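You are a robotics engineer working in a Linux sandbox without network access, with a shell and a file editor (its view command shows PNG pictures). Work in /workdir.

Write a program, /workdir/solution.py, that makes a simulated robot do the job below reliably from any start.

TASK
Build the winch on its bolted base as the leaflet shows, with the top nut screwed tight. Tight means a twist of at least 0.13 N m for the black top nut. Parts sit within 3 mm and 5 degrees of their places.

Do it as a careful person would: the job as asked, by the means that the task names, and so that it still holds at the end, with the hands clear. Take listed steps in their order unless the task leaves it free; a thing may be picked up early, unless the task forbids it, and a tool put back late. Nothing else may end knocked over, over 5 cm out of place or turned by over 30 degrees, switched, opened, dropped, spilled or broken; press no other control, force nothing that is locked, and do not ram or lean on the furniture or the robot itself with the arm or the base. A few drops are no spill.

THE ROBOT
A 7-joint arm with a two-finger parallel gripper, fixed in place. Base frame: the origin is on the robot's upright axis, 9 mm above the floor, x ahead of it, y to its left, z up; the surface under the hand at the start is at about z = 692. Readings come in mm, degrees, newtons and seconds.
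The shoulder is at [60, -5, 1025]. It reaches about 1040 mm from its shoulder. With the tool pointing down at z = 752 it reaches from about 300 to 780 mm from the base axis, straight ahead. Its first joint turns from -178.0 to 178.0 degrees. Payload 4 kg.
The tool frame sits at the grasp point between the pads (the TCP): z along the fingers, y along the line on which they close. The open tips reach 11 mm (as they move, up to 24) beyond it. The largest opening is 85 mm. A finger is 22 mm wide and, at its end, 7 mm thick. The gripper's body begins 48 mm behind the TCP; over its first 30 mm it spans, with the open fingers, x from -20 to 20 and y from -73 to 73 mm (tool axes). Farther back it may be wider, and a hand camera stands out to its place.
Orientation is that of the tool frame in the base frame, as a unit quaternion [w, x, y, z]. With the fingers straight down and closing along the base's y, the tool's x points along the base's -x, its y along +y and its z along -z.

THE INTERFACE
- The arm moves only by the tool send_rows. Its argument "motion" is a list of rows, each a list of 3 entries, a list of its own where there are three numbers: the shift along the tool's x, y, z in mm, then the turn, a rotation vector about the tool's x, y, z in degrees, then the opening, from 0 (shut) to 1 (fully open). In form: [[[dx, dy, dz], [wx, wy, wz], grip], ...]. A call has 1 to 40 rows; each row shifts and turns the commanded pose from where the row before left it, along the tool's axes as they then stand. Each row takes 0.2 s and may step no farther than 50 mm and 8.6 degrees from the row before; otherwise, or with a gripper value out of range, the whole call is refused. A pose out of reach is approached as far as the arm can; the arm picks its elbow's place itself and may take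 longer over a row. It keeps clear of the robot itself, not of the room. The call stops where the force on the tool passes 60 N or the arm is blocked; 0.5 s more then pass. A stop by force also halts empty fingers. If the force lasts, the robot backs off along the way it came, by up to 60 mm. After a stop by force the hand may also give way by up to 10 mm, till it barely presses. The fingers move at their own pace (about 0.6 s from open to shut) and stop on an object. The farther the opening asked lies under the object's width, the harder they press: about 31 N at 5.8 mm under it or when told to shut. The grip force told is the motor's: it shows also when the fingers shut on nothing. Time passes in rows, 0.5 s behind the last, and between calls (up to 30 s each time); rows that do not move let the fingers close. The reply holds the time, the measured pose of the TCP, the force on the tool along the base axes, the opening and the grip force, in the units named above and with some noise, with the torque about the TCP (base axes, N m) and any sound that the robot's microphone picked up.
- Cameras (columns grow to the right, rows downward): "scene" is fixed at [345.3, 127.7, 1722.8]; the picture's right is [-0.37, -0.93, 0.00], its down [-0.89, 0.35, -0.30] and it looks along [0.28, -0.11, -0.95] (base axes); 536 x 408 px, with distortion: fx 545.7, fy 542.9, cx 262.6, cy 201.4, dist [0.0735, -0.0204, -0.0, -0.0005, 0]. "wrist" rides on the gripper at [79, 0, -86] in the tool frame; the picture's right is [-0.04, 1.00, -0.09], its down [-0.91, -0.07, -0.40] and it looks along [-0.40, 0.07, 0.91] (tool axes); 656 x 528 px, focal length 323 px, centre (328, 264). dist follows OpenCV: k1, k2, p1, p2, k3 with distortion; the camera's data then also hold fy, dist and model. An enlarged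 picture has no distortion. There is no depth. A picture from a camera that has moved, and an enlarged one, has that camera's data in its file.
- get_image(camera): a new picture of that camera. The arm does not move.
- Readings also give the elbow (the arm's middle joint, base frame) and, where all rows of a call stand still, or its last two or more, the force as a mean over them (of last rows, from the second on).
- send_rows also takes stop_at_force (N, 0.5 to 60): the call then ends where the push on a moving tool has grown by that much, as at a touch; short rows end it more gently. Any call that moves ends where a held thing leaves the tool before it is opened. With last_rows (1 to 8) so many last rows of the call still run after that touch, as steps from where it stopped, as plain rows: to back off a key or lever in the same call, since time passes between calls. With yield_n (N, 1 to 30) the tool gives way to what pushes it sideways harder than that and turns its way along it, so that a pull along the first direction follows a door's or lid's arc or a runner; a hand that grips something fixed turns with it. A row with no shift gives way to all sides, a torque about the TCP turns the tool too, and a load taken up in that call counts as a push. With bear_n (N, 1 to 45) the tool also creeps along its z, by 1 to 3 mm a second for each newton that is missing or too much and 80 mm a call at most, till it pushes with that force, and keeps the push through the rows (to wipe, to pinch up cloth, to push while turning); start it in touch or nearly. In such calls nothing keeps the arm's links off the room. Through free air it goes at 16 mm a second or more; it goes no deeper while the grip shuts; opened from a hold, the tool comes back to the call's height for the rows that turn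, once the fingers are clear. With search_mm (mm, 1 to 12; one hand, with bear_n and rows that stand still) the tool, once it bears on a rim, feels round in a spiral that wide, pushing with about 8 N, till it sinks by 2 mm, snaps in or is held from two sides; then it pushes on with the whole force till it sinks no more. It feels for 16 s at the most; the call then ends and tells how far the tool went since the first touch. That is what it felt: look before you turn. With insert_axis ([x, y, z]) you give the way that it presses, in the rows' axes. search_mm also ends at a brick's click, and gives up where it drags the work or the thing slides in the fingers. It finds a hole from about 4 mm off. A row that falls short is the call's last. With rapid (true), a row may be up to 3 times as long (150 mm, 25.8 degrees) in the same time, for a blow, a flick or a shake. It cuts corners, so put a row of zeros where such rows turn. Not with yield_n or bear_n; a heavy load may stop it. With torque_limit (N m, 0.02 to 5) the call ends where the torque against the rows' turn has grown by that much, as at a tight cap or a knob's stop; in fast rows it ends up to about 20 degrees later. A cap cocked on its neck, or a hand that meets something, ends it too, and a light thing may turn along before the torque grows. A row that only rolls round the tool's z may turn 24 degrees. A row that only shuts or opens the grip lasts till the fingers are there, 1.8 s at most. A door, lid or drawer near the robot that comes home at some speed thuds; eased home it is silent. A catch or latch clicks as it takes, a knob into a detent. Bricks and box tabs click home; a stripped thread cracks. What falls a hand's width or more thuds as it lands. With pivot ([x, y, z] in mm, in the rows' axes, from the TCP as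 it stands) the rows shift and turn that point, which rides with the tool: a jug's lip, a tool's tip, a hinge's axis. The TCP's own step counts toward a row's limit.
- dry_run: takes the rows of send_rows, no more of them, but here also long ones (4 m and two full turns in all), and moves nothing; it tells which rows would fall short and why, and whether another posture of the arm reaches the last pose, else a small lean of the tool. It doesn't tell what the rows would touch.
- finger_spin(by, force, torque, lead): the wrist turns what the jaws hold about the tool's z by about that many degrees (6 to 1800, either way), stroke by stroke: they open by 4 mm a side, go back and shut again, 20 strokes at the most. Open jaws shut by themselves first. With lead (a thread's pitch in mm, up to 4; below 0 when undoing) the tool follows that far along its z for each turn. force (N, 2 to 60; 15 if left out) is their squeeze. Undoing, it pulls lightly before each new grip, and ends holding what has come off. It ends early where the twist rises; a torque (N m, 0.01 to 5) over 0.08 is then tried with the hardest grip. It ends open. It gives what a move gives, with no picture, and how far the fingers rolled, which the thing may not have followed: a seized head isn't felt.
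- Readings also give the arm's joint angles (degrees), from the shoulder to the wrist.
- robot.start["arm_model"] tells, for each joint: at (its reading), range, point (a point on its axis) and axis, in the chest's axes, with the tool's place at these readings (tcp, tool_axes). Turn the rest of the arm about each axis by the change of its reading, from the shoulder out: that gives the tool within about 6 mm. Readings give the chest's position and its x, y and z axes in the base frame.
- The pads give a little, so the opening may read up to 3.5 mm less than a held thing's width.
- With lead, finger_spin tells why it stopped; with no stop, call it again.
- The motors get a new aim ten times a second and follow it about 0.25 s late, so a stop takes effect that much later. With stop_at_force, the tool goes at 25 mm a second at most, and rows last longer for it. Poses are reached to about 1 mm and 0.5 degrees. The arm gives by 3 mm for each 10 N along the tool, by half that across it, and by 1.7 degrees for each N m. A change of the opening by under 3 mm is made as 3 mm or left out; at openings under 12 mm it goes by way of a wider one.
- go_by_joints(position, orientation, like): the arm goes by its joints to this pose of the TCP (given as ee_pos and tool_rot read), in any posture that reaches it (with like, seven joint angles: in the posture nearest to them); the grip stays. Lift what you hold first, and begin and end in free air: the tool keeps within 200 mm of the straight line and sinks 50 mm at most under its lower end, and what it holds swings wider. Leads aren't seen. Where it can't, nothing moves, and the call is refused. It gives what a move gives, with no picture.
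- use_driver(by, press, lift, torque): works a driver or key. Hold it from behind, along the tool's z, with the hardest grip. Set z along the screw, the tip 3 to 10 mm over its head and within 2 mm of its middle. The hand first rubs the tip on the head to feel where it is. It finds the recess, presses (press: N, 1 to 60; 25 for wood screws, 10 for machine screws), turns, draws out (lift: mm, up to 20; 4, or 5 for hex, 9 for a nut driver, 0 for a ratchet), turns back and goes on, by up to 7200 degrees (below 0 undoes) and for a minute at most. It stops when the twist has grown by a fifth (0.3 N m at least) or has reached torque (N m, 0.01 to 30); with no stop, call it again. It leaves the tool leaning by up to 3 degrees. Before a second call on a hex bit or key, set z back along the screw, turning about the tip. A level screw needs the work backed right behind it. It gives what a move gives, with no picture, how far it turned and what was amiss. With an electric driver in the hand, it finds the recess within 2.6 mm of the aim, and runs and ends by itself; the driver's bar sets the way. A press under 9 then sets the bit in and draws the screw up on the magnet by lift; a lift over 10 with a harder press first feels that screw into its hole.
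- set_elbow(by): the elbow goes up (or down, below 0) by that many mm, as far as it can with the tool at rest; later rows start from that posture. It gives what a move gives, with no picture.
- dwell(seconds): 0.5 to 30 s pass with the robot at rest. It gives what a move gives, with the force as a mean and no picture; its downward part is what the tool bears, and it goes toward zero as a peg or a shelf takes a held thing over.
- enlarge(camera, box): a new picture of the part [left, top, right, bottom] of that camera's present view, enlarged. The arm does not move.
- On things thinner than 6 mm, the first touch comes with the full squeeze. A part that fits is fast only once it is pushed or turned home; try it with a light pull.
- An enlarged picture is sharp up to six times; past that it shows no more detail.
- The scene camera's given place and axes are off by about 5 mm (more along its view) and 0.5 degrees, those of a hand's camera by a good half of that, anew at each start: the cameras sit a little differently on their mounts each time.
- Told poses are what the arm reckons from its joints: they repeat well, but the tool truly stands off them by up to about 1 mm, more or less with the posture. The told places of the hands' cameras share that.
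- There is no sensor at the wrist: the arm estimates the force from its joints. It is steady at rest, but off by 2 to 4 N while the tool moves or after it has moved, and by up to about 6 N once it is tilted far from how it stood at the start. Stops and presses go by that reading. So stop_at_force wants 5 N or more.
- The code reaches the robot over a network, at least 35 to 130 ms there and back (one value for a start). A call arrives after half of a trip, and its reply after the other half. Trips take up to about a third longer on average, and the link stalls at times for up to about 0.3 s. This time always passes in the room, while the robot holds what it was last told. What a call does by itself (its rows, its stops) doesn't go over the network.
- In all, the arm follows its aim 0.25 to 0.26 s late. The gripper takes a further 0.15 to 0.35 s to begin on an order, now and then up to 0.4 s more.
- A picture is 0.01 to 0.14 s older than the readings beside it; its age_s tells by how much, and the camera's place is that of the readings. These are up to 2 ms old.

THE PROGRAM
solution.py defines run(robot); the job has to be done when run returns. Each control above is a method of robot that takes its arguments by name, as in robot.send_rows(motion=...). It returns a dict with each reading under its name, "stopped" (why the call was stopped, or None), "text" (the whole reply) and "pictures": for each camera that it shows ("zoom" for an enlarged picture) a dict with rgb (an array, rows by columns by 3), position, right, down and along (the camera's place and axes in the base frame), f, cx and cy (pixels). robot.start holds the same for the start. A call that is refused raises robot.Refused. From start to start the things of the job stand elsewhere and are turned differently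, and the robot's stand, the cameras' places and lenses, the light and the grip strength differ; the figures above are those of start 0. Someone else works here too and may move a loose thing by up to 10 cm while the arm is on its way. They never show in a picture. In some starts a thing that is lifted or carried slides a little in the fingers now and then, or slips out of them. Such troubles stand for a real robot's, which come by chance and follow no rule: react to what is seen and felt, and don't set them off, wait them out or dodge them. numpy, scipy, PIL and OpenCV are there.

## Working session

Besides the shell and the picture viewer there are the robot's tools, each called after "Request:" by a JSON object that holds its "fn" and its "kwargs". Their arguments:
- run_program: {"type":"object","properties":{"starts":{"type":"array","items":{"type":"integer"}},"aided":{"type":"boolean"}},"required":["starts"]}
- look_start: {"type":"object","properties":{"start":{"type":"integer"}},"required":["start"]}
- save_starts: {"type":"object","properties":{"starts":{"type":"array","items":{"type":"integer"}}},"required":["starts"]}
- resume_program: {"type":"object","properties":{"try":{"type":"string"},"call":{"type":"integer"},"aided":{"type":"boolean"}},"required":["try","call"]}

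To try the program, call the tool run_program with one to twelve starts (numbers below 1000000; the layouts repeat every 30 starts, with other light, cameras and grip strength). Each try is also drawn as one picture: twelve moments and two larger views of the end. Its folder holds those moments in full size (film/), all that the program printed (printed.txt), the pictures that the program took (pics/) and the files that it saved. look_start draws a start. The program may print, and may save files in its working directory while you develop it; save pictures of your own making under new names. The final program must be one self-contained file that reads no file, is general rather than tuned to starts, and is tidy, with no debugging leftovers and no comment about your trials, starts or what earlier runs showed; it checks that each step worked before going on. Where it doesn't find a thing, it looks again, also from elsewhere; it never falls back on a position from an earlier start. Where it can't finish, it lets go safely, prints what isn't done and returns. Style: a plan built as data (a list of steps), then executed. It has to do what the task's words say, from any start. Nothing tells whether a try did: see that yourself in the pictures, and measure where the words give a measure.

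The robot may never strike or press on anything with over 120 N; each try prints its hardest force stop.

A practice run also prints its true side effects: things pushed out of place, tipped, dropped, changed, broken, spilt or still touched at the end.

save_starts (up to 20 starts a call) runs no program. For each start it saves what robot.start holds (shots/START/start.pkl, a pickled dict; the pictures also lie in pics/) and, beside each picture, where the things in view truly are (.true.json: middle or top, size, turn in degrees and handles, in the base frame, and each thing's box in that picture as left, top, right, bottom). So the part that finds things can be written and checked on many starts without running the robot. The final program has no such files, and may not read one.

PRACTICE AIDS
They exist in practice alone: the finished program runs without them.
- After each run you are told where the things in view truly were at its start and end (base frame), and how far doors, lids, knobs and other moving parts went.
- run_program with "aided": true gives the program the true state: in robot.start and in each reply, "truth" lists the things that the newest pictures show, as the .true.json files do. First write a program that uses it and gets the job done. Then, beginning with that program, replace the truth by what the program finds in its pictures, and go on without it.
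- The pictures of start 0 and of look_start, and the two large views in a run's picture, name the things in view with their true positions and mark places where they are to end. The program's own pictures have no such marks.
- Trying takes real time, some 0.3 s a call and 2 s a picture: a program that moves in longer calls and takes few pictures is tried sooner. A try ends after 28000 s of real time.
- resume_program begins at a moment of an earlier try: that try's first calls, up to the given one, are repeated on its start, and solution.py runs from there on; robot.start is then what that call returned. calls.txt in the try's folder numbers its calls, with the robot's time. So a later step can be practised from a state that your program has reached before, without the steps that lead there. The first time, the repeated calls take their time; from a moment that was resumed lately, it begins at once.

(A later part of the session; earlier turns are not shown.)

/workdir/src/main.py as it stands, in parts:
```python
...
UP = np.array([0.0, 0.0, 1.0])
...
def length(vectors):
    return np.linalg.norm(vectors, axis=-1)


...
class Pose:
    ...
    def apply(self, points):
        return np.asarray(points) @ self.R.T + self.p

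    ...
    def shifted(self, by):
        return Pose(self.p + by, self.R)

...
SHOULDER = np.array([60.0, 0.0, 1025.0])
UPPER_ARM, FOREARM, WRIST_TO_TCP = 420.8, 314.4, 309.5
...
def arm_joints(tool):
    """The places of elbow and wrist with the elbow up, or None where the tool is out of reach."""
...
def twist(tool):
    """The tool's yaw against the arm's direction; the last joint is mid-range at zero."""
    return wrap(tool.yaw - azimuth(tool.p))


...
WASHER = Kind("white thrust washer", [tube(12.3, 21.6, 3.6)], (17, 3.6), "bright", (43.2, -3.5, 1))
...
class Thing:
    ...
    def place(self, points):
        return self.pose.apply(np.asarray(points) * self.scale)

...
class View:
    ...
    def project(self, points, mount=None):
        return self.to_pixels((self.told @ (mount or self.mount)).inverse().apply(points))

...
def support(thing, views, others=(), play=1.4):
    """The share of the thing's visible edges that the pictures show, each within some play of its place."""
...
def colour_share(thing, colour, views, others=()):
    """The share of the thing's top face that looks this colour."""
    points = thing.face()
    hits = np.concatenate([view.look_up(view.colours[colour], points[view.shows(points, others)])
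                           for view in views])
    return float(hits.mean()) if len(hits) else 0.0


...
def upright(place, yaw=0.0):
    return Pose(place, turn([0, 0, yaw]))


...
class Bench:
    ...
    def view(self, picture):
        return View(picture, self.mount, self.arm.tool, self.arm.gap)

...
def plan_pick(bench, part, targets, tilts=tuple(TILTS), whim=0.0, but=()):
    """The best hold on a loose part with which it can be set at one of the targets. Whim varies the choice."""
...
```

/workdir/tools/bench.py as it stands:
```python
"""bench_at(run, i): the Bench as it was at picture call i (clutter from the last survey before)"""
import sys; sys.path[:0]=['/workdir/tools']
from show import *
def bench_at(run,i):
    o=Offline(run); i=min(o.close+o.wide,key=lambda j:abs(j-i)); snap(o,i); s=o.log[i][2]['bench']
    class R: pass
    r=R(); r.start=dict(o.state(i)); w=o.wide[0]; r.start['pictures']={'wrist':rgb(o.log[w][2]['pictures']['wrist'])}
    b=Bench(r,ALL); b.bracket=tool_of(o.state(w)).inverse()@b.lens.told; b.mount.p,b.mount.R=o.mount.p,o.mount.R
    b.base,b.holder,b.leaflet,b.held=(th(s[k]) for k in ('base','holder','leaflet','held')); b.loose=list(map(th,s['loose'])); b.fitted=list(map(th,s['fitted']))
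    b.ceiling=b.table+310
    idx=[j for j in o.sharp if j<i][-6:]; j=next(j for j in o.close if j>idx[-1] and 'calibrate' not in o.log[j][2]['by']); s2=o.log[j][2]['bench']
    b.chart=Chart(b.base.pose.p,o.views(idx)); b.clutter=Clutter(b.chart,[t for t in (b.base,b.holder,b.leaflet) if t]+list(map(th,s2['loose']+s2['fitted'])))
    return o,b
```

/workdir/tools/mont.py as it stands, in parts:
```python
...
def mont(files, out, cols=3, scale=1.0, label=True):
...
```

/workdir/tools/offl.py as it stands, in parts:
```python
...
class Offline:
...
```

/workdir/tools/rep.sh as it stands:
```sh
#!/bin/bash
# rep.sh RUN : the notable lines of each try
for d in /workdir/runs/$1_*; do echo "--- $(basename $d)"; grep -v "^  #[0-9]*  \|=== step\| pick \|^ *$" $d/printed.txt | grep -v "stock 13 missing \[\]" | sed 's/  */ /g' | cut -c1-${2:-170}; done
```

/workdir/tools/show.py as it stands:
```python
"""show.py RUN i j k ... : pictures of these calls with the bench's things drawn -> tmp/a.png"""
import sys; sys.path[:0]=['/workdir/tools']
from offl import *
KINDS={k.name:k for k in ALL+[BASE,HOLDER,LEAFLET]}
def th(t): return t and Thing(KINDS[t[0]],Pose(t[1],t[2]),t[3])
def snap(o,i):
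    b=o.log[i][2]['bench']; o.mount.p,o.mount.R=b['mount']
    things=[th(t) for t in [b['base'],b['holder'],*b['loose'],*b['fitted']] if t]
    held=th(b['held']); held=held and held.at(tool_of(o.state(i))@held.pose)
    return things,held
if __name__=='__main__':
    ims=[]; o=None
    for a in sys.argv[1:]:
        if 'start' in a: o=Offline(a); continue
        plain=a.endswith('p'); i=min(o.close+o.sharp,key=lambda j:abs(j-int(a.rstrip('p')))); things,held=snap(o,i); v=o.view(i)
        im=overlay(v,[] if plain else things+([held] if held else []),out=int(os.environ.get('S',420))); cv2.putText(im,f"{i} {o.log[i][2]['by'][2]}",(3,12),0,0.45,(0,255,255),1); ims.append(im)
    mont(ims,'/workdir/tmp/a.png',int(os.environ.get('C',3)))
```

Request:
{"fn": "run_program", "kwargs": {"starts": [16,18,19,20,21,22]}}

```text
start 16: the program ran to its end; ended at 1148 s after 713 calls; force stops 0; side effects: none; picture: runs/024_start16/film.png
truly, at the start (base frame, mm): brass gear middle [364.0, 155.0, 764.0], turned -136.0 degrees; brass gear middle [427.0, 190.0, 764.0], turned -39.0 degrees; white thrust washer middle [561.0, 57.0, 780.0], turned -83.0 degrees; roller bearing middle [338.0, 436.0, 766.0], turned -75.0 degrees; roller bearing middle [422.0, 335.0, 766.0], turned -171.0 degrees; blue spacer middle [430.0, 240.0, 763.0], turned 99.0 degrees; winch drum middle [561.0, 403.0, 788.0], turned -35.0 degrees; black lower jaw middle [640.0, 131.0, 765.0], turned -95.0 degrees; red stripper ring middle [753.0, 43.0, 762.0], turned -23.0 degrees; silver upper jaw middle [465.0, 583.0, 764.0], turned -111.0 degrees; feeder arm middle [573.0, -63.0, 768.0], turned -12.0 degrees; winch spindle middle [674.0, -47.0, 800.0], turned 110.0 degrees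; black top nut middle [423.0, 82.0, 764.0], turned 56.0 degrees; wooden parts holder middle [555.0, -14.0, 779.0], turned -95.0 degrees
truly, at the end (base frame, mm): winch drum middle [561.0, 244.0, 811.0], turned -50.0 degrees; black lower jaw middle [561.0, 244.0, 850.0], turned -80.0 degrees; silver upper jaw middle [561.0, 244.0, 863.0], turned -141.0 degrees; feeder arm middle [564.0, 232.0, 863.0], turned -78.0 degrees; winch spindle middle [593.0, -37.0, 766.0], turned -174.0 degrees; black top nut middle [562.0, 243.0, 885.0], turned 150.0 degrees; wooden parts holder middle [554.0, -14.0, 779.0], turned -95.0 degrees
                                                                                                                                                                                                                                                                                                                                                                                                                                                                                                                                                                                                                                                                                                                                                                                                                                                                                                                                                                                                                                                                                                                                                                                                                                                                                                                                                                                                                                                                                                                                                                                                                                                                                                                                                                                                                               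                                                                                                                                                                                                                                                                                                                                                                                                                                                                                                                                                                                                                                                                                                                                             
real 961 s, cpu 175 s

start 18: the program ran to its end; ended at 3661 s after 2485 calls; force stops 0; side effects: none; picture: runs/024_start18/film.png
truly, at the start (base frame, mm): brass gear middle [659.0, 334.0, 705.0], turned -57.0 degrees; brass gear middle [504.0, 337.0, 705.0], turned -116.0 degrees; white thrust washer middle [399.0, -215.0, 721.0], turned 129.0 degrees; roller bearing middle [501.0, 147.0, 707.0], turned 89.0 degrees; roller bearing middle [674.0, 33.0, 707.0], turned -60.0 degrees; blue spacer middle [561.0, 202.0, 704.0], turned -157.0 degrees; winch drum middle [685.0, 167.0, 729.0], turned -79.0 degrees; black lower jaw middle [650.0, -219.0, 706.0], turned -19.0 degrees; red stripper ring middle [322.0, 175.0, 704.0], turned -74.0 degrees; silver upper jaw middle [436.0, 2.0, 705.0], turned -26.0 degrees; feeder arm middle [541.0, -359.0, 704.0], turned -128.0 degrees; winch spindle middle [573.0, -119.0, 740.0], turned 20.0 degrees; black top nut middle [606.0, -131.0, 706.0], turned 149.0 degrees
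truly, at the end (base frame, mm): winch drum middle [576.0, -10.0, 751.0], turned -94.0 degrees; black lower jaw middle [576.0, -11.0, 789.0], turned -4.0 degrees; silver upper jaw middle [576.0, -11.0, 802.0], turned -26.0 degrees; feeder arm middle [576.0, -22.0, 802.0], turned -90.0 degrees; winch spindle middle [602.0, 193.0, 707.0], turned 109.0 degrees; black top nut middle [576.0, -11.0, 824.0], turned -19.0 degrees; wooden parts holder middle [441.0, -274.0, 720.0], turned -54.0 degrees; winch leaflet middle [855.0, 0.0, 822.0], turned -91.0 degrees; bottle cap middle [572.0, -505.0, 880.0], turned 83.0 degrees; vinegar bottle middle [572.0, -505.0, 792.0], turned 83.0 degrees
                                                                                                                                                                                                                                                                                                                                                                                                                                                                                                                                                                                                                                                                                                                                                                                                                                                                                                                                                                                                                                                                                                                                                                                                                                                                                                                                                                                                                                                                                                                                                                                                                                                                                                                                                                        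                                                                                                                                                                                                                                                                                                                                                                                                                                                                                                                                                                                                                                                                                                                                                                                                  
real 3448 s, cpu 1337 s

start 19: the program ran to its end; ended at 874 s after 466 calls; force stops 0; side effects: none; picture: runs/024_start19/film.png
truly, at the start (base frame, mm): brass gear middle [536.0, 451.0, 683.0], turned 156.0 degrees; brass gear middle [427.0, 87.0, 683.0], turned -167.0 degrees; white thrust washer middle [501.0, 33.0, 697.0], turned -84.0 degrees; roller bearing middle [428.0, 373.0, 685.0], turned 95.0 degrees; roller bearing middle [326.0, 388.0, 685.0], turned -109.0 degrees; blue spacer middle [648.0, 191.0, 682.0], turned 113.0 degrees; winch drum middle [606.0, 357.0, 705.0], turned -81.0 degrees; black lower jaw middle [443.0, 269.0, 684.0], turned 2.0 degrees; red stripper ring middle [667.0, 107.0, 682.0], turned 39.0 degrees; silver upper jaw middle [673.0, -145.0, 683.0], turned -119.0 degrees; feeder arm middle [469.0, 175.0, 687.0], turned -131.0 degrees; winch spindle middle [612.0, -180.0, 714.0], turned -152.0 degrees; black top nut middle [513.0, 373.0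, 684.0], turned -66.0 degrees; wooden parts holder middle [494.0, -40.0, 696.0], turned -96.0 degrees; winch leaflet middle [844.0, 191.0, 797.0], turned -83.0 degrees
truly, at the end (base frame, mm): winch drum middle [555.0, 159.0, 724.0], turned -96.0 degrees; black lower jaw middle [554.0, 159.0, 757.0], turned -13.0 degrees; silver upper jaw middle [554.0, 158.0, 769.0], turned -88.0 degrees; feeder arm middle [555.0, 146.0, 769.0], turned -85.0 degrees; winch spindle middle [554.0, 159.0, 769.0], turned -122.0 degrees; black top nut middle [554.0, 158.0, 788.0], turned -135.0 degrees; wooden parts holder middle [494.0, -40.0, 696.0], turned -96.0 degrees; winch leaflet middle [844.0, 191.0, 797.0], turned -83.0 degrees
                                                                                                                                                                                                                                                                                                                                                                                                                                                                                                                                                                                                                                                                                                                                                                                                                                                                                                                                                                                                                                                                                                                                                                                                                                                                                                                                                                                                                                                                                                                                                                                                                                                                                                                             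                                                                                                                                                                                                                                                                                                                                                                                                                                                                                                                                                                                                                                                                                                                                                                                                                                               
real 760 s, cpu 123 s

start 20: the program ran to its end; ended at 844 s after 426 calls; force stops 0; side effects: none; picture: runs/024_start20/film.png
truly, at the start (base frame, mm): brass gear middle [469.0, 4.0, 820.0], turned -168.0 degrees; brass gear middle [471.0, 350.0, 820.0], turned -118.0 degrees; white thrust washer middle [525.0, -134.0, 838.0], turned -44.0 degrees; roller bearing middle [658.0, 158.0, 822.0], turned 103.0 degrees; roller bearing middle [428.0, 116.0, 822.0], turned 103.0 degrees; blue spacer middle [436.0, -96.0, 819.0], turned 34.0 degrees; winch drum middle [701.0, 248.0, 847.0], turned 20.0 degrees; black lower jaw middle [566.0, 193.0, 822.0], turned 165.0 degrees; red stripper ring middle [684.0, -295.0, 819.0], turned 64.0 degrees; silver upper jaw middle [738.0, -105.0, 820.0], turned -177.0 degrees; feeder arm middle [595.0, -375.0, 818.0], turned -149.0 degrees; winch spindle middle [765.0, -252.0, 859.0], turned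 -95.0 degrees; black top nut middle [419.0, -225.0, 821.0], turned -99.0 degrees; wooden parts holder middle [560.0, -201.0, 837.0], turned -62.0 degrees
truly, at the end (base frame, mm): winch drum middle [611.0, 27.0, 871.0], turned 4.0 degrees; black lower jaw middle [611.0, 27.0, 912.0], turned 150.0 degrees; red stripper ring middle [611.0, 27.0, 913.0], turned 94.0 degrees; silver upper jaw middle [611.0, 27.0, 926.0], turned -162.0 degrees; feeder arm middle [613.0, 15.0, 926.0], turned -82.0 degrees; winch spindle middle [611.0, 27.0, 926.0], turned -80.0 degrees; black top nut middle [611.0, 27.0, 950.0], turned -167.0 degrees; wooden parts holder middle [560.0, -201.0, 837.0], turned -62.0 degrees; bottle cap middle [368.0, 260.0, 1010.0], turned -33.0 degrees; winch leaflet middle [909.0, 68.0, 950.0], turned -82.0 degrees; vinegar bottle middle [368.0, 260.0, 915.0], turned -33.0 degrees
                                                                                                                                                                                                                                                                                                                                                                                                                                                                                                                                                                                                                                                                                                                                                                                                                                                                                                                                                                                                                                                                                                                                                                                                                                                                                                                                                                                                                                                                                                                                            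                                                                                                                                                                                                                                                                                                                                                                                                                                                                                                                                                                                                                                                                                                                                                                                                                                                                                                                                                                                                                                
real 723 s, cpu 110 s

start 21: the program ran to its end; ended at 851 s after 481 calls; force stops 0; side effects: none; picture: runs/024_start21/film.png
truly, at the start (base frame, mm): brass gear middle [803.0, -60.0, 746.0], turned -56.0 degrees; brass gear middle [713.0, 333.0, 746.0], turned -25.0 degrees; white thrust washer middle [608.0, -120.0, 761.0], turned -118.0 degrees; roller bearing middle [609.0, 269.0, 748.0], turned 117.0 degrees; roller bearing middle [733.0, -125.0, 748.0], turned -146.0 degrees; blue spacer middle [581.0, 411.0, 745.0], turned -138.0 degrees; winch drum middle [780.0, 246.0, 768.0], turned -161.0 degrees; black lower jaw middle [720.0, -239.0, 747.0], turned 20.0 degrees; red stripper ring middle [780.0, 108.0, 744.0], turned -140.0 degrees; silver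 upper jaw middle [478.0, -106.0, 746.0], turned 67.0 degrees; feeder arm middle [601.0, 12.0, 753.0], turned 174.0 degrees; winch spindle middle [651.0, -185.0, 778.0], turned -84.0 degrees; black top nut middle [519.0, 112.0, 746.0], turned -44.0 degrees; bottle cap middle [460.0, 276.0, 924.0], turned -9.0 degrees; vinegar bottle middle [460.0, 276.0, 835.0], turned -9.0 degrees
truly, at the end (base frame, mm): winch drum middle [672.0, 35.0, 789.0], turned -176.0 degrees; black lower jaw middle [672.0, 34.0, 823.0], turned 35.0 degrees; silver upper jaw middle [672.0, 34.0, 835.0], turned 82.0 degrees; feeder arm middle [671.0, 23.0, 835.0], turned -91.0 degrees; winch spindle middle [671.0, 34.0, 835.0], turned -69.0 degrees; black top nut middle [671.0, 35.0, 855.0], turned 6.0 degrees; wooden parts holder middle [594.0, -195.0, 760.0], turned -101.0 degrees; bottle cap middle [460.0, 276.0, 924.0], turned -9.0 degrees; winch leaflet middle [958.0, -8.0, 877.0], turned -91.0 degrees; vinegar bottle middle [460.0, 276.0, 835.0], turned -9.0 degrees
                                                                                                                                                                                                                                                                                                                                                                                                                                                                                                                                                                                                                                                                                                                                                                                                                                                                                                                                                                                                                                                                                                                                                                                                                                                                                                                                                                               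                                                                                                                                                                                                                                                                                                                                                                                                                                                                                                                                                                                                                                                                                                                                                                                                                                                                                                                                                                                                                                                                                                                                                                                             
real 703 s, cpu 117 s

start 22: the program ran to its end; ended at 862 s after 437 calls; force stops 0; side effects: none; picture: runs/024_start22/film.png
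truly, at the start (base frame, mm): brass gear middle [307.0, -10.0, 741.0], turned -34.0 degrees; brass gear middle [468.0, 389.0, 741.0], turned -103.0 degrees; white thrust washer middle [471.0, -49.0, 757.0], turned 80.0 degrees; roller bearing middle [468.0, 258.0, 743.0], turned -167.0 degrees; roller bearing middle [480.0, 465.0, 743.0], turned -119.0 degrees; blue spacer middle [347.0, 179.0, 741.0], turned 92.0 degrees; winch drum middle [641.0, 380.0, 765.0], turned -169.0 degrees; black lower jaw middle [714.0, -173.0, 743.0], turned 151.0 degrees; red stripper ring middle [627.0, -93.0, 740.0], turned -52.0 degrees; silver upper jaw middle [593.0, -187.0, 741.0], turned 21.0 degrees; feeder arm middle [582.0, 32.0, 751.0], turned 171.0 degrees; winch spindle middle [567.0, -260.0, 775.0], turned 110.0 degrees; black top nut middle [278.0, 191.0, 742.0], turned 166.0 degrees; wooden parts holder middle [450.0, -127.0, 756.0], turned -105.0 degrees; bottle cap middle [323.0, 312.0, 916.0], turned 91.0 degrees; vinegar bottle middle [323.0, 312.0, 829.0], turned 91.0 degrees
truly, at the end (base frame, mm): winch drum middle [544.0, 115.0, 786.0], turned 176.0 degrees; black lower jaw middle [544.0, 115.0, 821.0], turned 165.0 degrees; silver upper jaw middle [543.0, 115.0, 834.0], turned 21.0 degrees; feeder arm middle [544.0, 101.0, 834.0], turned -86.0 degrees; winch spindle middle [544.0, 114.0, 834.0], turned 154.0 degrees; black top nut middle [543.0, 114.0, 855.0], turned 116.0 degrees; wooden parts holder middle [450.0, -127.0, 756.0], turned -105.0 degrees; bottle cap middle [323.0, 312.0, 916.0], turned 91.0 degrees; vinegar bottle middle [323.0, 312.0, 829.0], turned 91.0 degrees; winch leaflet middle [835.0, 145.0, 862.0], turned -89.0 degrees
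                                                                                                                                                                                                                                                                                                                                                                                                                                                                                                                                                                                                                                                                                                                                                                                                                                                                                                                                                                                                                                                                                                                                                                                                                                                                                                                                                                                                                                                                                                                                                                                                                                                                                                                                                                                                                                                                                                                                                                                                                                                                                                                                                                                                                                                                                                                                                                                                                                                                                                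                                                                            
real 756 s, cpu 121 s
```

```bash
cd /workdir
tools/rep.sh 024 200 | awk '/^---/{n=0} {if(n++<26)print}'; grep -h "twist [-0-9.]*$" runs/024_*/printed.txt | awk '{printf "%s ",$3}'
```

```text
--- 024_start16
 #56 base [561.6 243.1 757. ] [0.919 0.919 1.102] yaw -77.1
 #305 park feeder arm
 #327 parked lean 18 low -1.6
put on the feeder arm: the feeder arm isn't on its seat
 #455 ['heard: thud', 'stopped in row 10: the held thing left the tool; the commanded pose is now the measured one']
put in the spindle: the hand didn't arrive: stopped in row 10: the held thing left the tool; the commanded pose is now the measured one
 #494 stock 0 missing ['winch spindle']
 #525 stock 1 missing []
 #530 park winch spindle
put in the spindle: the winch spindle is in the way and can't be moved
 #569 stock 1 missing []
 #574 park winch spindle
put in the spindle: the winch spindle is in the way and can't be moved
 #613 stock 1 missing []
 #618 park winch spindle
put in the spindle: the winch spindle is in the way and can't be moved
 #657 stock 1 missing []
 #662 park winch spindle
put in the spindle: the winch spindle is in the way and can't be moved
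 #701 stock 1 missing []
 #706 park winch spindle
put in the spindle: the winch spindle is in the way and can't be moved
Not done: put in the spindle; take the hand clear
real 961 s, cpu 175 s 
--- 024_start18
 #60 base [575.3 -10.4 698.4] [0.933 0.933 1.071] yaw -88.8
 #118 unwind [-55.6, 23.2, -10.5, 138.4, -12.5, 1.1, 26.5] there is no clear way
 #120 unwound [-11.8, 16.8, -13.9, 97.3, 6.3, 48.4, -5.5]
put on the thrust washer: the hand didn't arrive: there is no clear way
 #128 unwind [-58.0, 23.7, -13.5, 137.7, 25.8, 2.3, -11.9] there is no clear way
 #130 unwound [-12.3, 16.8, -14.2, 97.2, 6.2, 48.5, -5.2]
put on the thrust washer: the hand didn't arrive: there is no clear way
 #285 unwind [-18.2, -4.1, -15.9, 134.5, -20.1, 36.4, 50.9] there is no clear way
 #288 unwound [29.3, -3.7, -37.5, 133.9, 13.3, 34.8, -42.7]
put on the stripper ring: the red stripper ring has moved
 #336 stock 5 missing []
 #500 ['stopped in row 8: the held thing left the tool; the commanded pose is now the measured one']
put in the spindle: the hand didn't arrive: stopped in row 8: the held thing left the tool; the commanded pose is now the measured one
 #538 stock 0 missing ['winch spindle']
 #569 stock 1 missing []
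 #574 park winch spindle
 #589 ['stopped in row 31: the held thing left the tool; the commanded pose is now the measured one']
put in the spindle: the hand didn't arrive: stopped in row 31: the held thing left the tool; the commanded pose is now the measured one
 #595 unwind [24.8, 21.6, 48.1, 111.3, 146.3, -40.7, -139.0] None
 #598 unwound [-21.4, 18.4, -12.3, 109.4, 1.4, 35.0, 8.2]
 #632 stock 0 missing ['winch spindle']
 #663 stock 1 missing []
 #668 park winch spindle
 #688 parked lean 86 low 1.0
 #720 stock 0 missing ['winch spindle']
--- 024_start19
 #61 base [553.9 158.3 677. ] [0.945 0.945 0.949] yaw -84.2
 #67 park feeder arm
 #87 parked lean 18 low -0.5
 #142 unwind [-13.8, 30.6, -7.3, 131.7, -9.6, 0.5, 21.9] there is no clear way
 #144 unwound [5.3, 18.5, -16.2, 99.2, 8.0, 45.5, -6.8]
put on the thrust washer: the hand didn't arrive: there is no clear way
 #169 unwind [26.5, 34.7, 26.1, 118.8, 120.1, -20.8, -113.8] None
 #172 unwound [0.5, 33.8, -9.9, 117.8, 12.6, 11.3, -2.1]
The winch is built and its top nut is tight.
real 760 s, cpu 123 s 
--- 024_start20
 #55 base [610.8 27.7 813.7] [0.966 0.966 1.169] yaw -82.3
The winch is built and its top nut is tight.
real 723 s, cpu 110 s 
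--- 024_start21
 #55 base [671.3 34.6 740.1] [0.972 0.972 0.988] yaw -91.1
 #60 park feeder arm
 #81 parked lean 18 low -0.3
 #216 moved []
 #248 stock 8 missing []
The winch is built and its top nut is tight.
real 703 s, cpu 117 s 
--- 024_start22
 #60 base [543.2 114.7 734.7] [1.036 1.036 1.024] yaw -86.1
 #124 unwind [-15.9, 27.4, -17.9, 120.7, 115.4, -18.4, -73.6] None
 #126 REFUSED go_by_joints it found no way there; nothing moved
 #127 unwound [-5.4, 25.9, -3.6, 121.6, 106.8, -24.5, -66.5]
 #134 unwind [14.7, 25.4, 27.7, 118.1, 138.0, -28.3, -122.1] None
 #137 unwound [-19.4, 25.5, -17.8, 116.9, 5.7, 21.5, 12.8]
 #171 unwind [-18.2, -16.8, -52.7, 129.8, -17.8, 43.5, 7.6] there is no clear way
 #174 unwound [-35.7, 50.9, -48.8, 135.8, 9.4, 5.1, 80.8]
The winch is built and its top nut is tight.
real 756 s, cpu 121 s 
0.01 0.04 0.03 0.08 0.92 0.10 -0.04 0.09 0.11 -0.05 -0.03 0.43 0.10 0.17 -0.10 0.10 0.00 0.95 0.10 0.00 -0.15 -0.10 0.17 0.92 -0.05 0.00 0.08 0.00 2.67 0.00 -0.02 0.06 0.08 0.26 0.76 
```

```bash
cd /workdir && awk '/step 14/{f=1} f' runs/024_start18/printed.txt | grep -v "^ *$\|stock 0\|merits \[\] false \[\]" | sed 's/  */ /g' | cut -c1-150 | head -70; echo; awk '/step 11/{f=1} /step 12/{f=0} f' runs/024_start16/printed.txt | sed 's/  */ /g' | cut -c1-150;  awk '/step 14/{f=1} f' runs/024_start16/printed.txt | sed 's/  */ /g' | cut -c1-150 | head -14
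```

```text
 #485 === step 14 put in the spindle attempt 0
 #490 fit inch spindle [0.96 0.96 0.96 0.96] 0 [572.5, -119.2, 698.9] lean 0.0
 #490 pick winch spindle cost 0.0 tilt 0 twist -2 spare 14 width 20
 #496 before [0.32 0.26 0. ] support 0.87
 #500 ['stopped in row 8: the held thing left the tool; the commanded pose is now the measured one']
put in the spindle: the hand didn't arrive: stopped in row 8: the held thing left the tool; the commanded pose is now the measured one
 #502 === step 14 put in the spindle attempt 1
 #506 fit inch spindle [0.57 0.57 0.56 0.54] 0 [575.1, -10.4, 754.2] lean 0.0
 #569 merits [(' spindle', 0.39, 88)] false []
 #569 stock 1 missing []
 #574 fit inch spindle [0.84 0.84] 0 [525.7, -366.1, 704.5] lean 85.9
 #574 park winch spindle
 #579 fit inch spindle [0.84 0.84] 0 [525.8, -366.1, 704.8] lean 85.8
 #579 pick winch spindle cost 15.7 tilt 50 twist -42 spare 14 width 20
 #585 before [0.07 0.29 0. ] support 0.84
 #589 ['stopped in row 31: the held thing left the tool; the commanded pose is now the measured one']
put in the spindle: the hand didn't arrive: stopped in row 31: the held thing left the tool; the commanded pose is now the measured one
 #591 === step 14 put in the spindle attempt 2
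 #595 unwind [24.8, 21.6, 48.1, 111.3, 146.3, -40.7, -139.0] None
 #598 unwound [-21.4, 18.4, -12.3, 109.4, 1.4, 35.0, 8.2]
 #599 fit inch spindle [0.56 0.56 0.57 0.5 ] 0 [574.9, -10.3, 754.4] lean 0.0
 #663 merits [(' spindle', 0.56, 85)] false []
 #663 stock 1 missing []
 #668 fit inch spindle [0.85 0.85] 0 [586.2, 181.5, 703.4] lean 85.7
 #668 park winch spindle
 #673 fit inch spindle [0.81 0.81] 0 [586.2, 181.4, 704.7] lean 85.9
 #673 pick winch spindle cost 12.1 tilt 35 twist 2 spare 14 width 20
 #678 before [-0.25 -0.22 0. ] support 0.80
 #683 fit inch spindle [0.84 0.58 0.85 0.86] 0 [596.9, 179.0, 720.9] lean 85.9
 #683 held [0.7 0.2 0.4] [-0. -0. 0.]
 #686 lower [0.4 0.5 1. ] [-1.2 -2.1 2.8] gap -1.0 
 #688 parked lean 86 low 1.0
 #751 merits [(' spindle', 0.66, 85)] false []
 #751 stock 1 missing []
 #756 fit inch spindle [0.86 0.86] 0 [596.9, 179.4, 704.2] lean 85.8
 #756 park winch spindle
 #761 fit inch spindle [0.85 0.85] 0 [596.9, 179.2, 704.0] lean 85.9
 #761 pick winch spindle cost 12.5 tilt 50 twist 2 spare 14 width 20
 #766 before [-0.15 -0.03 0. ] support 0.72
 #771 fit inch spindle [0.75 0.75 0.79 0.74] 0 [566.3, -200.0, 720.9] lean 85.8
 #771 held [-0.4 -0.4 1.1] [-0. -0. 0.]
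 #774 lower [ 0.6 -1. 0.9] [-1.3 -2.3 4.9] gap -1.0 
 #776 parked lean 86 low 0.9
 #902 merits [(' spindle', 0.35, 85)] false []
 #902 stock 1 missing []
 #907 fit inch spindle [0.83 0.83] 0 [566.8, -200.6, 703.9] lean 85.7
 #907 park winch spindle
 #912 fit inch spindle [0.83 0.83] 0 [566.8, -200.8, 704.3] lean 85.8
 #912 pick winch spindle cost 12.4 tilt 35 twist -1 spare 14 width 20
 #917 before [-0.03 0. 0. ] support 0.80
 #922 fit inch spindle [0.83 0.56 0.91 0.91] 0 [572.2, -199.8, 719.8] lean 85.8
 #922 held [ 0.1 -0.2 0.5] [ 0. -0. 0.]
 #925 lower [ 0.8 -0.7 0.7] [ 0. -4.1 1.8] gap -1.0 
 #927 parked lean 86 low 0.6
put in the spindle: the winch spindle can't be found
 #1055 === step 14 put in the spindle attempt 3
 #1059 fit inch spindle [0.57 0.57 0.56 0.51] 0 [575.1, -10.6, 754.3] lean 0.0
 #1185 merits [(' spindle', 0.56, 86)] false []
 #1185 stock 1 missing []
 #1190 fit inch spindle [0.84 0.84] 0 [572.3, -199.7, 704.0] lean 85.8
 #1190 park winch spindle
 #1195 fit inch spindle [0.84 0.84] 0 [572.4, -200.0, 704.3] lean 85.8
 #1195 pick winch spindle cost 13.2 tilt 25 twist -2 spare 14 width 20
 #1200 before [0.05 0.08 0. ] support 0.85
 #1205 fit inch spindle [0.84 0.89 0.97 0.97] 1 [569.2, -199.9, 718.3] lean 85.8
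 #1205 held [-0.6 -0.2 -2.1] [-0. -0. 0.]
 #1208 lower [-0.7 -0. -1.2] [ 0.1 -2.1 0.7] gap -0.6 
 #1210 parked lean 86 low -1.2
 #1273 merits [(' spindle', 0.51, 86)] false []
 #1273 stock 1 missing []

 #300 === step 11 put on the feeder arm attempt 0
 #305 fit feeder arm [0.55 0.55 0.89 0.89] 2 [560.3, -61.1, 772.7] lean 8.0
 #305 park feeder arm
 #310 fit feeder arm [0.61 0.61 0.88 0.87] 2 [560.4, -61.1, 772.3] lean 7.7
 #310 pick feeder arm cost 0.0 tilt 8 twist -4 spare 14 width 15
 #315 before [-0.63 0.12 0. ] support 0.66
 #320 fit feeder arm [0.28 0.73 0.45 0.7 ] 1 [355.1, 251.7, 768.6] lean 18.3
 #320 held [ -5.2 -0.6 -12.2] [ 0.1 0.1 -0.4]
 #322 fit feeder arm [0.6 0.57 0.59 0.55] 0 [357.9, 254.0, 781.7] lean 17.8
 #322 held [-0.3 -0.3 -0.1] [-0.1 -0.1 0.5]
 #325 lower [ 0.3 -0.8 -1.5] [1.2 0.7 0. ] gap 0.6 
 #327 parked lean 18 low -1.6
 #332 fit feeder arm [0.15 0.6 ] 1 [364.5, 262.0, 763.9] lean 18.7
 #332 pick feeder arm cost 1.5 tilt 18 twist 8 spare 14 width 36
 #337 before [ 0.19 -0.01 0. ] support 0.57
 #343 fit feeder arm [0.46 0.47 0.43 0.43] 1 [561.7, 242.4, 896.2] lean 0.4
 #343 held [ 0.1 0.3 -0.3] [-0. -0. 1.1]
 #346 lower [0.2 0.1 0.3] [1.1 0.7 4.4] gap -0.6 
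 #352 fit feeder arm [0.8 0.82 0.81 0.82] 1 [561.5, 243.2, 869.9] lean 0.0
 #352 seat [-0.2 -0.1 0.6] lean 0.0 yaw 8.9
put on the feeder arm: the feeder arm isn't on its seat
 #354 === step 11 put on the feeder arm attempt 1
 #359 fit feeder arm [0.84 0.84 0.84 0.84] 0 [561.5, 243.3, 869.4] lean 0.0
 #359 pick feeder arm cost 1.8 tilt 0 twist 58 spare 14 width 36
 #364 before [-0.13 -0.48 0. ] support 0.84
 #369 fit feeder arm [0.73 0.71 0.76 0.76] 0 [561.5, 243.4, 896.6] lean 0.3
 #369 held [ 0.6 -0.3 0.8] [-0. 0. 0.3]
 #372 lower [-0.1 -0.1 0.7] [1.9 2.1 3.9] gap 0.2 
 #378 fit feeder arm [0.82 0.82 0.82 0.7 ] 1 [561.0, 242.8, 870.0] lean 0.0
 #378 seat [ 0.1 -0.7 0.6] lean 0.0 yaw 0.3
 #441 === step 14 put in the spindle attempt 0
 #446 fit inch spindle [0.77 0.77 0.77 0.77] 0 [673.7, -47.4, 757.2] lean 0.0
 #446 pick winch spindle cost 0.0 tilt 0 twist 4 spare 14 width 20
 #451 before [ 0.06 -0.01 0. ] support 0.86
 #455 ['heard: thud', 'stopped in row 10: the held thing left the tool; the commanded pose is now the measured one']
put in the spindle: the hand didn't arrive: stopped in row 10: the held thing left the tool; the commanded pose is now the measured one
 #457 === step 14 put in the spindle attempt 1
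 #461 fit inch spindle [0.54 0.34 0.54 0.4 ] 0 [561.4, 242.7, 814.3] lean 0.0
 #494 merits [] false []
 #494 stock 0 missing ['winch spindle']
 #525 merits [(' spindle', 0.56, 85)] false []
 #525 stock 1 missing []
 #530 fit inch spindle [0.82 0.82] 0 [592.9, 5.1, 761.5] lean 84.7
 #530 park winch spindle
```

```bash
cd /workdir
export OMP_NUM_THREADS=1 OPENBLAS_NUM_THREADS=1; timeout 200 python3 tools/show.py 024_start16 315 320 322 329 337 343; cat src/parts/30_vision.py
```

```text
# ---------------------------------------------------------------- pictures

# A tint is the logarithm of red and of blue over green. Colours are told by how they differ from the
# table: the ranges of that difference's direction, of its size (grey is at 1) and of the log brightness.
COLOURS = {"any": ((-180, 180), (0.0, 99), (-9, 9)),
           "table": ((-180, 180), (0.0, 0.58), (-0.9, 0.6)),
           "dark": ((10, 90), (0.5, 1.9), (-9, 0.0)),
           "bright": ((5, 90), (0.5, 2.6), (-0.25, 9)),
           "wood": ((-80, -5), (1.1, 99), (-9, 9)),
           "yellow": ((-80, -38), (1.8, 99), (-9, 9)),
           "red": ((-25, 25), (2.4, 99), (-9, 9)),
           "blue": ((92, 140), (1.2, 99), (-9, 9))}
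GREEN_TO_GREY = 0.9 + 0.43j


def tint_and_shade(rgb):
    red, green, blue = (np.log(cv2.GaussianBlur(np.float32(channel), (0, 0), 1.2) + 3)
                        for channel in np.moveaxis(rgb, -1, 0))
    return red - green + 1j * (blue - green), (red + green + blue) / 3


def edge_field(rgb):
    """The squared strength of the edges, as a vector at twice the angle of their normal."""
    field = np.zeros((*rgb.shape[:2], 2), np.float32)
    for channel in np.moveaxis(rgb, -1, 0):
        image = cv2.GaussianBlur(np.sqrt(channel, dtype=np.float32), (0, 0), 0.8)
        gx, gy = (cv2.Scharr(image, -1, *order, scale=1 / 32) for order in ((1, 0), (0, 1)))
        field[..., 0] += gx * gx - gy * gy
        field[..., 1] += 2 * gx * gy
    return field


def joined(a, b, axis):
    """Two neighbouring pictures as one, the brighter dimmed to the other's exposure."""
    gain = np.median((a.take(-1, axis) + 1.0) / (b.take(0, axis) + 1.0))
    return np.concatenate([cv2.convertScaleAbs(a, alpha=min(1 / gain, 1)), cv2.convertScaleAbs(b, alpha=min(gain, 1))], axis)


def sample(image, pixels, how=cv2.INTER_LINEAR):
    return cv2.remap(image, np.asarray(pixels, np.float32), None, how)


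def doubled(normals):
    return np.stack([normals[:, 0] ** 2 - normals[:, 1] ** 2, 2 * normals[:, 0] * normals[:, 1]], 1)


class View:
    """A picture with its camera. The mount is the camera's true pose in the frame of its told one."""

    def __init__(self, picture, mount, tool=None, gap=FULL_GAP):
        self.rgb, self.mount, self.tool, self.gap = picture["rgb"], mount, tool, gap
        axes = np.transpose([picture["right"], picture["down"], picture["along"]])
        self.told = Pose(picture["position"], Rotation.from_matrix(axes).as_matrix())
        self.focal, self.centre = picture["f"], np.array([picture["cx"], picture["cy"]]) - 0.5
        self.size = np.array(self.rgb.shape[1::-1])
        self.fingers = np.zeros(self.rgb.shape[:2], np.uint8)
        for block in finger_blocks(min(gap, FULL_GAP)) if tool else ():
            corners = self.told.inverse().apply(tool.apply(block_points(block, 10.0)))
            corners = (corners[corners[:, 2] > 15, None] + raised(circle(3.0, 8), 0.0)).reshape(-1, 3)
            if len(corners):
                cv2.fillConvexPoly(self.fingers, cv2.convexHull(self.to_pixels(corners).astype(np.int32)), 1)
        self.rough_fields, self.colours = {}, {}

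    @property
    def camera(self):
        return self.told @ self.mount

    def to_pixels(self, points):
        return points[..., :2] / np.maximum(points[..., 2:], 1.0) * self.focal + self.centre

    def project(self, points, mount=None):
        return self.to_pixels((self.told @ (mount or self.mount)).inverse().apply(points))

    def hit(self, pixel, z):
        """Where the pixel's ray meets the level z."""
        ray = self.camera.R @ [*(pixel - self.centre) / self.focal, 1.0]
        return self.camera.p + ray * (z - self.camera.p[2]) / ray[2]

    def pixel_size(self, point):
        return max(self.camera.inverse().apply(point)[2], 20.0) / self.focal

    def look_up(self, image, points):
        column, row = np.moveaxis(np.clip(np.rint(self.project(points)), 0, self.size - 1).astype(int), -1, 0)
        return image[row, column]

    def shows(self, points, solids=()):
        """Which points are in the picture, and hidden neither by the fingers nor by these solids."""
        pixels = self.project(points)
        between_pads = np.abs(self.tool.inverse().apply(points)[..., 1]) < self.gap / 2 - 1.5
        shown = ((pixels > 3) & (pixels < self.size - 4)).all(-1)
        shown &= between_pads | (self.look_up(self.fingers, points) == 0)
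        for solid in solids:
            rest = points[shown]
            rays = rest + unit(self.camera.p - rest) * np.geomspace(0.4, 160, 26)[:, None, None]
            shown[shown] = solid.distance(rays).min(0) > -0.4
        return shown

    def edges_of(self, thing, others=()):
        """The visible edge points of a thing, in its own frame, and their normals in the picture."""
        points, directions = thing.edges(self.camera.p)
        shown = self.shows(thing.place(points), [thing, *others])
        points, directions = points[shown], directions[shown]
        runs = unit(self.project(thing.place(points + 0.1 * directions)) - self.project(thing.place(points)))
        return points, runs[:, ::-1] * [1, -1]

    @cached_property
    def grain(self):
        return max(np.median(length(edge_field(self.rgb)[::4, ::4])), 0.001)

    def rough_field(self, level):
        """The edge field of the picture shrunk so many times, in which all clear edges count as 1000."""
        if level not in self.rough_fields:
            field = edge_field(cv2.resize(self.rgb, None, fx=1 / level, fy=1 / level, interpolation=cv2.INTER_AREA))
            strength = np.hypot(field[..., :1], field[..., 1:])
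            field *= 1000 / (strength + max(12 * np.median(strength), 0.02))
            self.rough_fields[level] = cv2.GaussianBlur(field, (0, 0), 1.0).astype(np.int16)
        return self.rough_fields[level]

    def crossings(self, pixels, normals, reach):
        """The edges along each pixel's normal, in steps of half a pixel: how far off, and how far above the grain."""
        ways = steps(reach + 1, 0.5)
        (left, top), (right, bottom) = np.int32([pixels.min(0) - reach - 8, pixels.max(0) + reach + 9]).clip(0)
        probes = pixels[:, None] + normals[:, None] * ways[:, None] - [left, top]
        field = sample(edge_field(self.rgb[top:bottom, left:right]), probes, cv2.INTER_CUBIC) / self.grain
        strength = np.sqrt(np.einsum("pwc,pc->pw", field, doubled(normals)).clip(0))
        before, here, after = strength[:, :-2], strength[:, 1:-1], strength[:, 2:]
        between = 0.25 * (before - after) / np.minimum(before - 2 * here + after, -1e-6)
        return ways[1:-1] + between.clip(-0.5, 0.5), here * ((here > before) & (here >= after) & (here > 2.5))

    def name_colours(self, palette=None):
        """Sorts the pixels by colour. Returns the palette, which is the table's tint and its distance from grey."""
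        tint, shade = tint_and_shade(self.rgb)
        if palette is None:
            width, height = self.size // 6
            middle = tint[height:4 * height:8, width:5 * width:8].ravel()
            greenest = middle[np.argsort((middle / GREEN_TO_GREY).real)[:len(middle) // 3:5]]
            commonest = max(greenest, key=lambda one: (np.abs(greenest - one) < 0.02).sum())
            paleness = ((tint - commonest) / GREEN_TO_GREY).real
            palette = commonest, np.median(paleness[paleness >= min(0.08, paleness.max())])
        offset = (tint - palette[0]) / palette[1]
        plain = (np.abs(offset) < 0.4) & (self.fingers == 0)
        measures = np.angle(offset, deg=True), np.abs(offset), shade - np.median(shade[plain] if plain.any() else shade)
        self.colours = {name: np.all([(low <= value) & (value <= high) for value, (low, high) in zip(measures, ranges)], 0)
                        for name, ranges in COLOURS.items()}
        return palette

    def cover(self, things):
        """The pixels that these things take up."""
        covered = np.zeros_like(self.fingers)
        for thing in things:
            corners = cv2.convexHull(self.project(thing.outline).clip(-9999, 9999).astype(np.int32))
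            cv2.polylines(cv2.fillConvexPoly(covered, corners, 1), [corners], True, 1, 7)
        return covered > 0

    def widest_wood(self):
        """The middle and the radius, in pixels, of the widest patch of wood or brass that lies on the table."""
        wood = ndimage.binary_fill_holes(ndimage.binary_closing(self.colours["wood"], iterations=2))
        width = ndimage.distance_transform_edt(np.pad(wood, 1))[1:-1, 1:-1]
        on_table = cv2.blur(self.colours["table"].astype(np.float32), tuple(self.size // 2)) > 0.3
        row, column = np.unravel_index((width * on_table).argmax(), wood.shape)
        return np.array([column, row], float), width[row, column] * on_table[row, column]


# ---------------------------------------------------------------- fitting shapes to pictures

INDEPENDENT_POINTS = 25  # the errors of one picture's edge points go together; they count as so many


def match(thing, shifts, views, step, others=()):
    """How well the thing's edges agree with the pictures at each of its shifts, which lie a step apart."""
    total, count = np.zeros(len(shifts)), np.zeros(len(shifts))
    middle = shifts.mean(0)
    thing, shifts = thing.at(thing.pose.shifted(middle)), shifts - middle
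    for view in views:
        points, normals = view.edges_of(thing, others)
        if len(points) < 20:
            continue
        chosen = np.linspace(0, len(points) - 1, min(len(points), 64 + len(points) // 10)).astype(int)
        level = max(1, round(step / 3.5 / view.pixel_size(thing.pose.p)))
        lens = np.array([[view.focal, 0, 0], [0, view.focal, 0], [*(view.centre + 0.5 - level / 2), level]])
        spots = np.float32(view.camera.inverse().apply(thing.place(points[chosen])) @ lens)
        moves = np.float32(shifts @ view.camera.R @ lens)
        weights = np.float32(doubled(normals[chosen])).ravel() / (1000 * len(chosen))
        for first in range(0, len(shifts), 2000):
            moved = spots + moves[first:first + 2000, None]
            field = sample(view.rough_field(level), moved[..., :2] / moved[..., 2:])
            total[first:first + 2000] += field.reshape(len(moved), -1) @ weights * len(points)
        count += len(points)
    return total / np.maximum(count, 1)


def best_of(variants, shifts, score):
    """Of these variants of a thing, the one with the highest score, at its best shift."""
    scores = np.array([score(variant, shifts) for variant in variants])
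    variant, shift = np.unravel_index(scores.argmax(), scores.shape)
    return variants[variant].at(variants[variant].pose.shifted(shifts[shift]))


def best_match(variants, shifts, views, step, others=()):
    return best_of(variants, shifts, partial(match, views=views, step=step, others=others))


def slack(shift=(5, 5, 5), lean=0.0, yaw=0.0, scale=0.0, mount=0.0):
    """How far each figure of a fit is expected to change; those at zero are kept."""
    return np.array([*shift, lean, lean, yaw, scale, scale, *[4.0 * mount] * 3, *[0.5 * mount] * 3], float)


def fit(thing, views, freedom, others=(), reaches=(2.5, 1.2, 0.6)):
    """The thing moved onto the edges of the pictures. Corrects the views' mount too, if that is free."""
    free, mount = freedom > 0, views[0].mount
    hub = thing.top if thing.kind.face else thing.pose.p

    def changed(values):
        change = np.zeros(len(freedom))
        change[free] = values * freedom[free]
        spin = thing.pose.R @ turn(change[3:6]) @ thing.pose.R.T
        pose = Pose(hub + change[:3], spin) @ thing.pose.shifted(-hub)
        return Thing(thing.kind, pose, thing.scale + change[[6, 6, 7]]), mount @ Pose(change[8:11], turn(change[11:]))

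    values, nudges = np.zeros(free.sum()), np.eye(free.sum())
    for reach in np.repeat(reaches, 2):
        states = [changed(values + nudge) for nudge in (0, *nudges * 0.01)]
        rows = [np.zeros((0, len(values) + 2))]
        for view in views:
            points, normals = view.edges_of(states[0][0], others)
            if len(points) >= 10:
                pixels, *nudged = (view.project(moved.place(points), new_mount) for moved, new_mount in states)
                span = max(reach / view.pixel_size(thing.place(points.mean(0))), 2.0)
                ways, strengths = view.crossings(pixels, normals, span)
                best = np.arange(len(points)), (np.sqrt(strengths) * np.exp(-(ways / span) ** 2)).argmax(1)
                ways, strengths = ways[best], strengths[best]
                slopes = ((np.array(nudged) - pixels) * normals).sum(-1).T / 0.01
                trust = np.minimum(strengths / 10, 1) * min(1.0, INDEPENDENT_POINTS / len(points))
                rows.append(np.column_stack([slopes * 4 / span, ways * 4 / span, trust]))
        slopes, (ways, trust) = np.vstack(rows)[:, :-2], np.vstack(rows)[:, -2:].T
        step = np.zeros(len(values))
        for tolerance in (4, 2, 1, 1, 1):
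            weighted = slopes.T * trust / (1 + ((ways - slopes @ step) / tolerance) ** 2)
            step = np.linalg.solve(weighted @ slopes + nudges, weighted @ ways - values)
        values += step
    moved, new_mount = changed(values)
    mount.p, mount.R = new_mount.p, new_mount.R
    return moved


def support(thing, views, others=(), play=1.4):
    """The share of the thing's visible edges that the pictures show, each within some play of its place."""
    hits = count = 0
    for view in views:
        points, normals = view.edges_of(thing, others)
        if len(points) >= 25:
            size = view.pixel_size(thing.place(points.mean(0)))
            near = max(0.25 / size, 0.5)
            shifts = grid(steps(1, 0.25), steps(1, 0.25)) * play / size
            edges = view.crossings(view.project(thing.place(points)), normals, 1.5 * play / size + near)[1] > 3.5
            edges = ndimage.maximum_filter1d(edges, 2 * round(2 * near) + 1, axis=1)
            columns = np.rint(2 * shifts @ normals.T).astype(int) + edges.shape[1] // 2
            hits += edges[np.arange(len(points)), columns].sum(1).max()
            count += len(points)
    return hits / max(count, 1)


def colour_share(thing, colour, views, others=()):
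    """The share of the thing's top face that looks this colour."""
    points = thing.face()
    hits = np.concatenate([view.look_up(view.colours[colour], points[view.shows(points, others)])
                           for view in views])
    return float(hits.mean()) if len(hits) else 0.0
```

View /workdir/tmp/a.png

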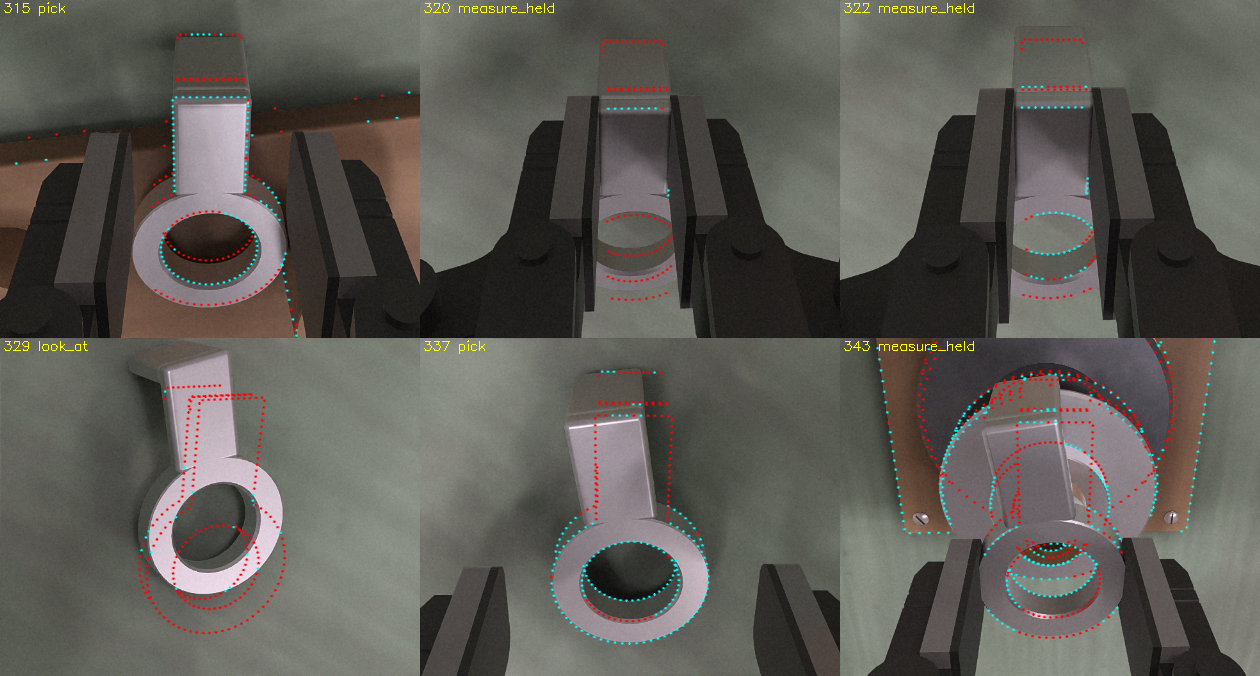

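```bash
cd /workdir && export OMP_NUM_THREADS=1 OPENBLAS_NUM_THREADS=1; grep -h "pick white" runs/024_start1[89]/printed.txt; cat > tmp/t43.py <<'E'
import sys; sys.path[:0]=['/workdir/tools']
from bench import *
for run,i in (('024_start18',117),('024_start19',141)):
    o,b=bench_at(run,i)
    part=[p for p in b.loose if p.kind is WASHER][0]
    seat=b.base.place((0,0,32.2)); targets=[upright(seat,y) for y in range(0,360,15)]
    hold=plan_pick(b,part,targets); print(hold.cost,twist(hold.tool),hold.gap); b.arm.opening=hold.gap
    for h in range(0,300,20):
        p=hold.tool.shifted(UP*h); w=p.apply([0,0,-WRIST_TO_TCP])
        print(h,bool(arm_joints(p)),'span %.0f r %.0f'%(length(w-SHOULDER),length((w-SHOULDER)[:2])),end='; ')
    print()
E
timeout 300 python3 tmp/t43.py; python3 - <<'E'
import sys; sys.path[:0]=['/workdir/tools']
from show import *
o=Offline('024_start18'); snap(o,906); b=o.log[906][2]['bench']; part=th(b['loose'][0]); ims=[]
idx=[i for i in o.sharp if 776<i<902]; print(idx)
for i in idx[6:12]+idx[12:18]:
    v=o.view(i); c=v.project(part.place([0,0,40])).astype(int); im=np.zeros((200,200,3),np.uint8)
    if (c>0).all() and (c<v.size).all(): im=cv2.getRectSubPix(v.rgb,(200,200),tuple(map(float,c)))[...,::-1].copy()
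    cv2.putText(im,'%d %.2f %.2f'%(i,support(part,[v]),colour_share(part,'bright',[v])),(3,12),0,0.45,(0,255,255),1); ims.append(im)
mont(ims,'/workdir/tmp/a.png',6)
E
```

```text
  #117 pick white thrust washer cost 2.0 tilt 35 twist 33 spare 14 width 40
  #127 pick white thrust washer cost 2.2 tilt 35 twist 33 spare 14 width 40
  #137 pick white thrust washer cost 3.0 tilt 35 twist 48 spare 14 width 40
  #141 pick white thrust washer cost 1.9 tilt 35 twist 11 spare 14 width 41
  #151 pick white thrust washer cost 2.2 tilt 35 twist -35 spare 14 width 41
1.9942089196508208 32.515770485829194 54.310527825487746
0 True span 272 r 271; 20 True span 271 r 271; 40 True span 271 r 271; 60 True span 273 r 271; 80 True span 276 r 271; 100 True span 281 r 271; 120 True span 286 r 271; 140 True span 294 r 271; 160 True span 302 r 271; 180 True span 311 r 271; 200 True span 322 r 271; 220 True span 333 r 271; 240 True span 345 r 271; 260 True span 357 r 271; 280 True span 371 r 271; 
1.8384731823060936 -4.242959532583114 54.81250866873858
0 True span 266 r 260; 20 False span 262 r 260; 40 False span 261 r 260; 60 False span 260 r 260; 80 False span 262 r 260; 100 False span 264 r 260; 120 True span 268 r 260; 140 True span 274 r 260; 160 True span 281 r 260; 180 True span 289 r 260; 200 True span 298 r 260; 220 True span 309 r 260; 240 True span 320 r 260; 260 True span 332 r 260; 280 True span 345 r 260; 
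[780, 785, 790, 795, 800, 805, 811, 816, 821, 826, 831, 836, 843, 848, 853, 858, 863, 868, 874, 879, 884, 889, 894, 899]
```

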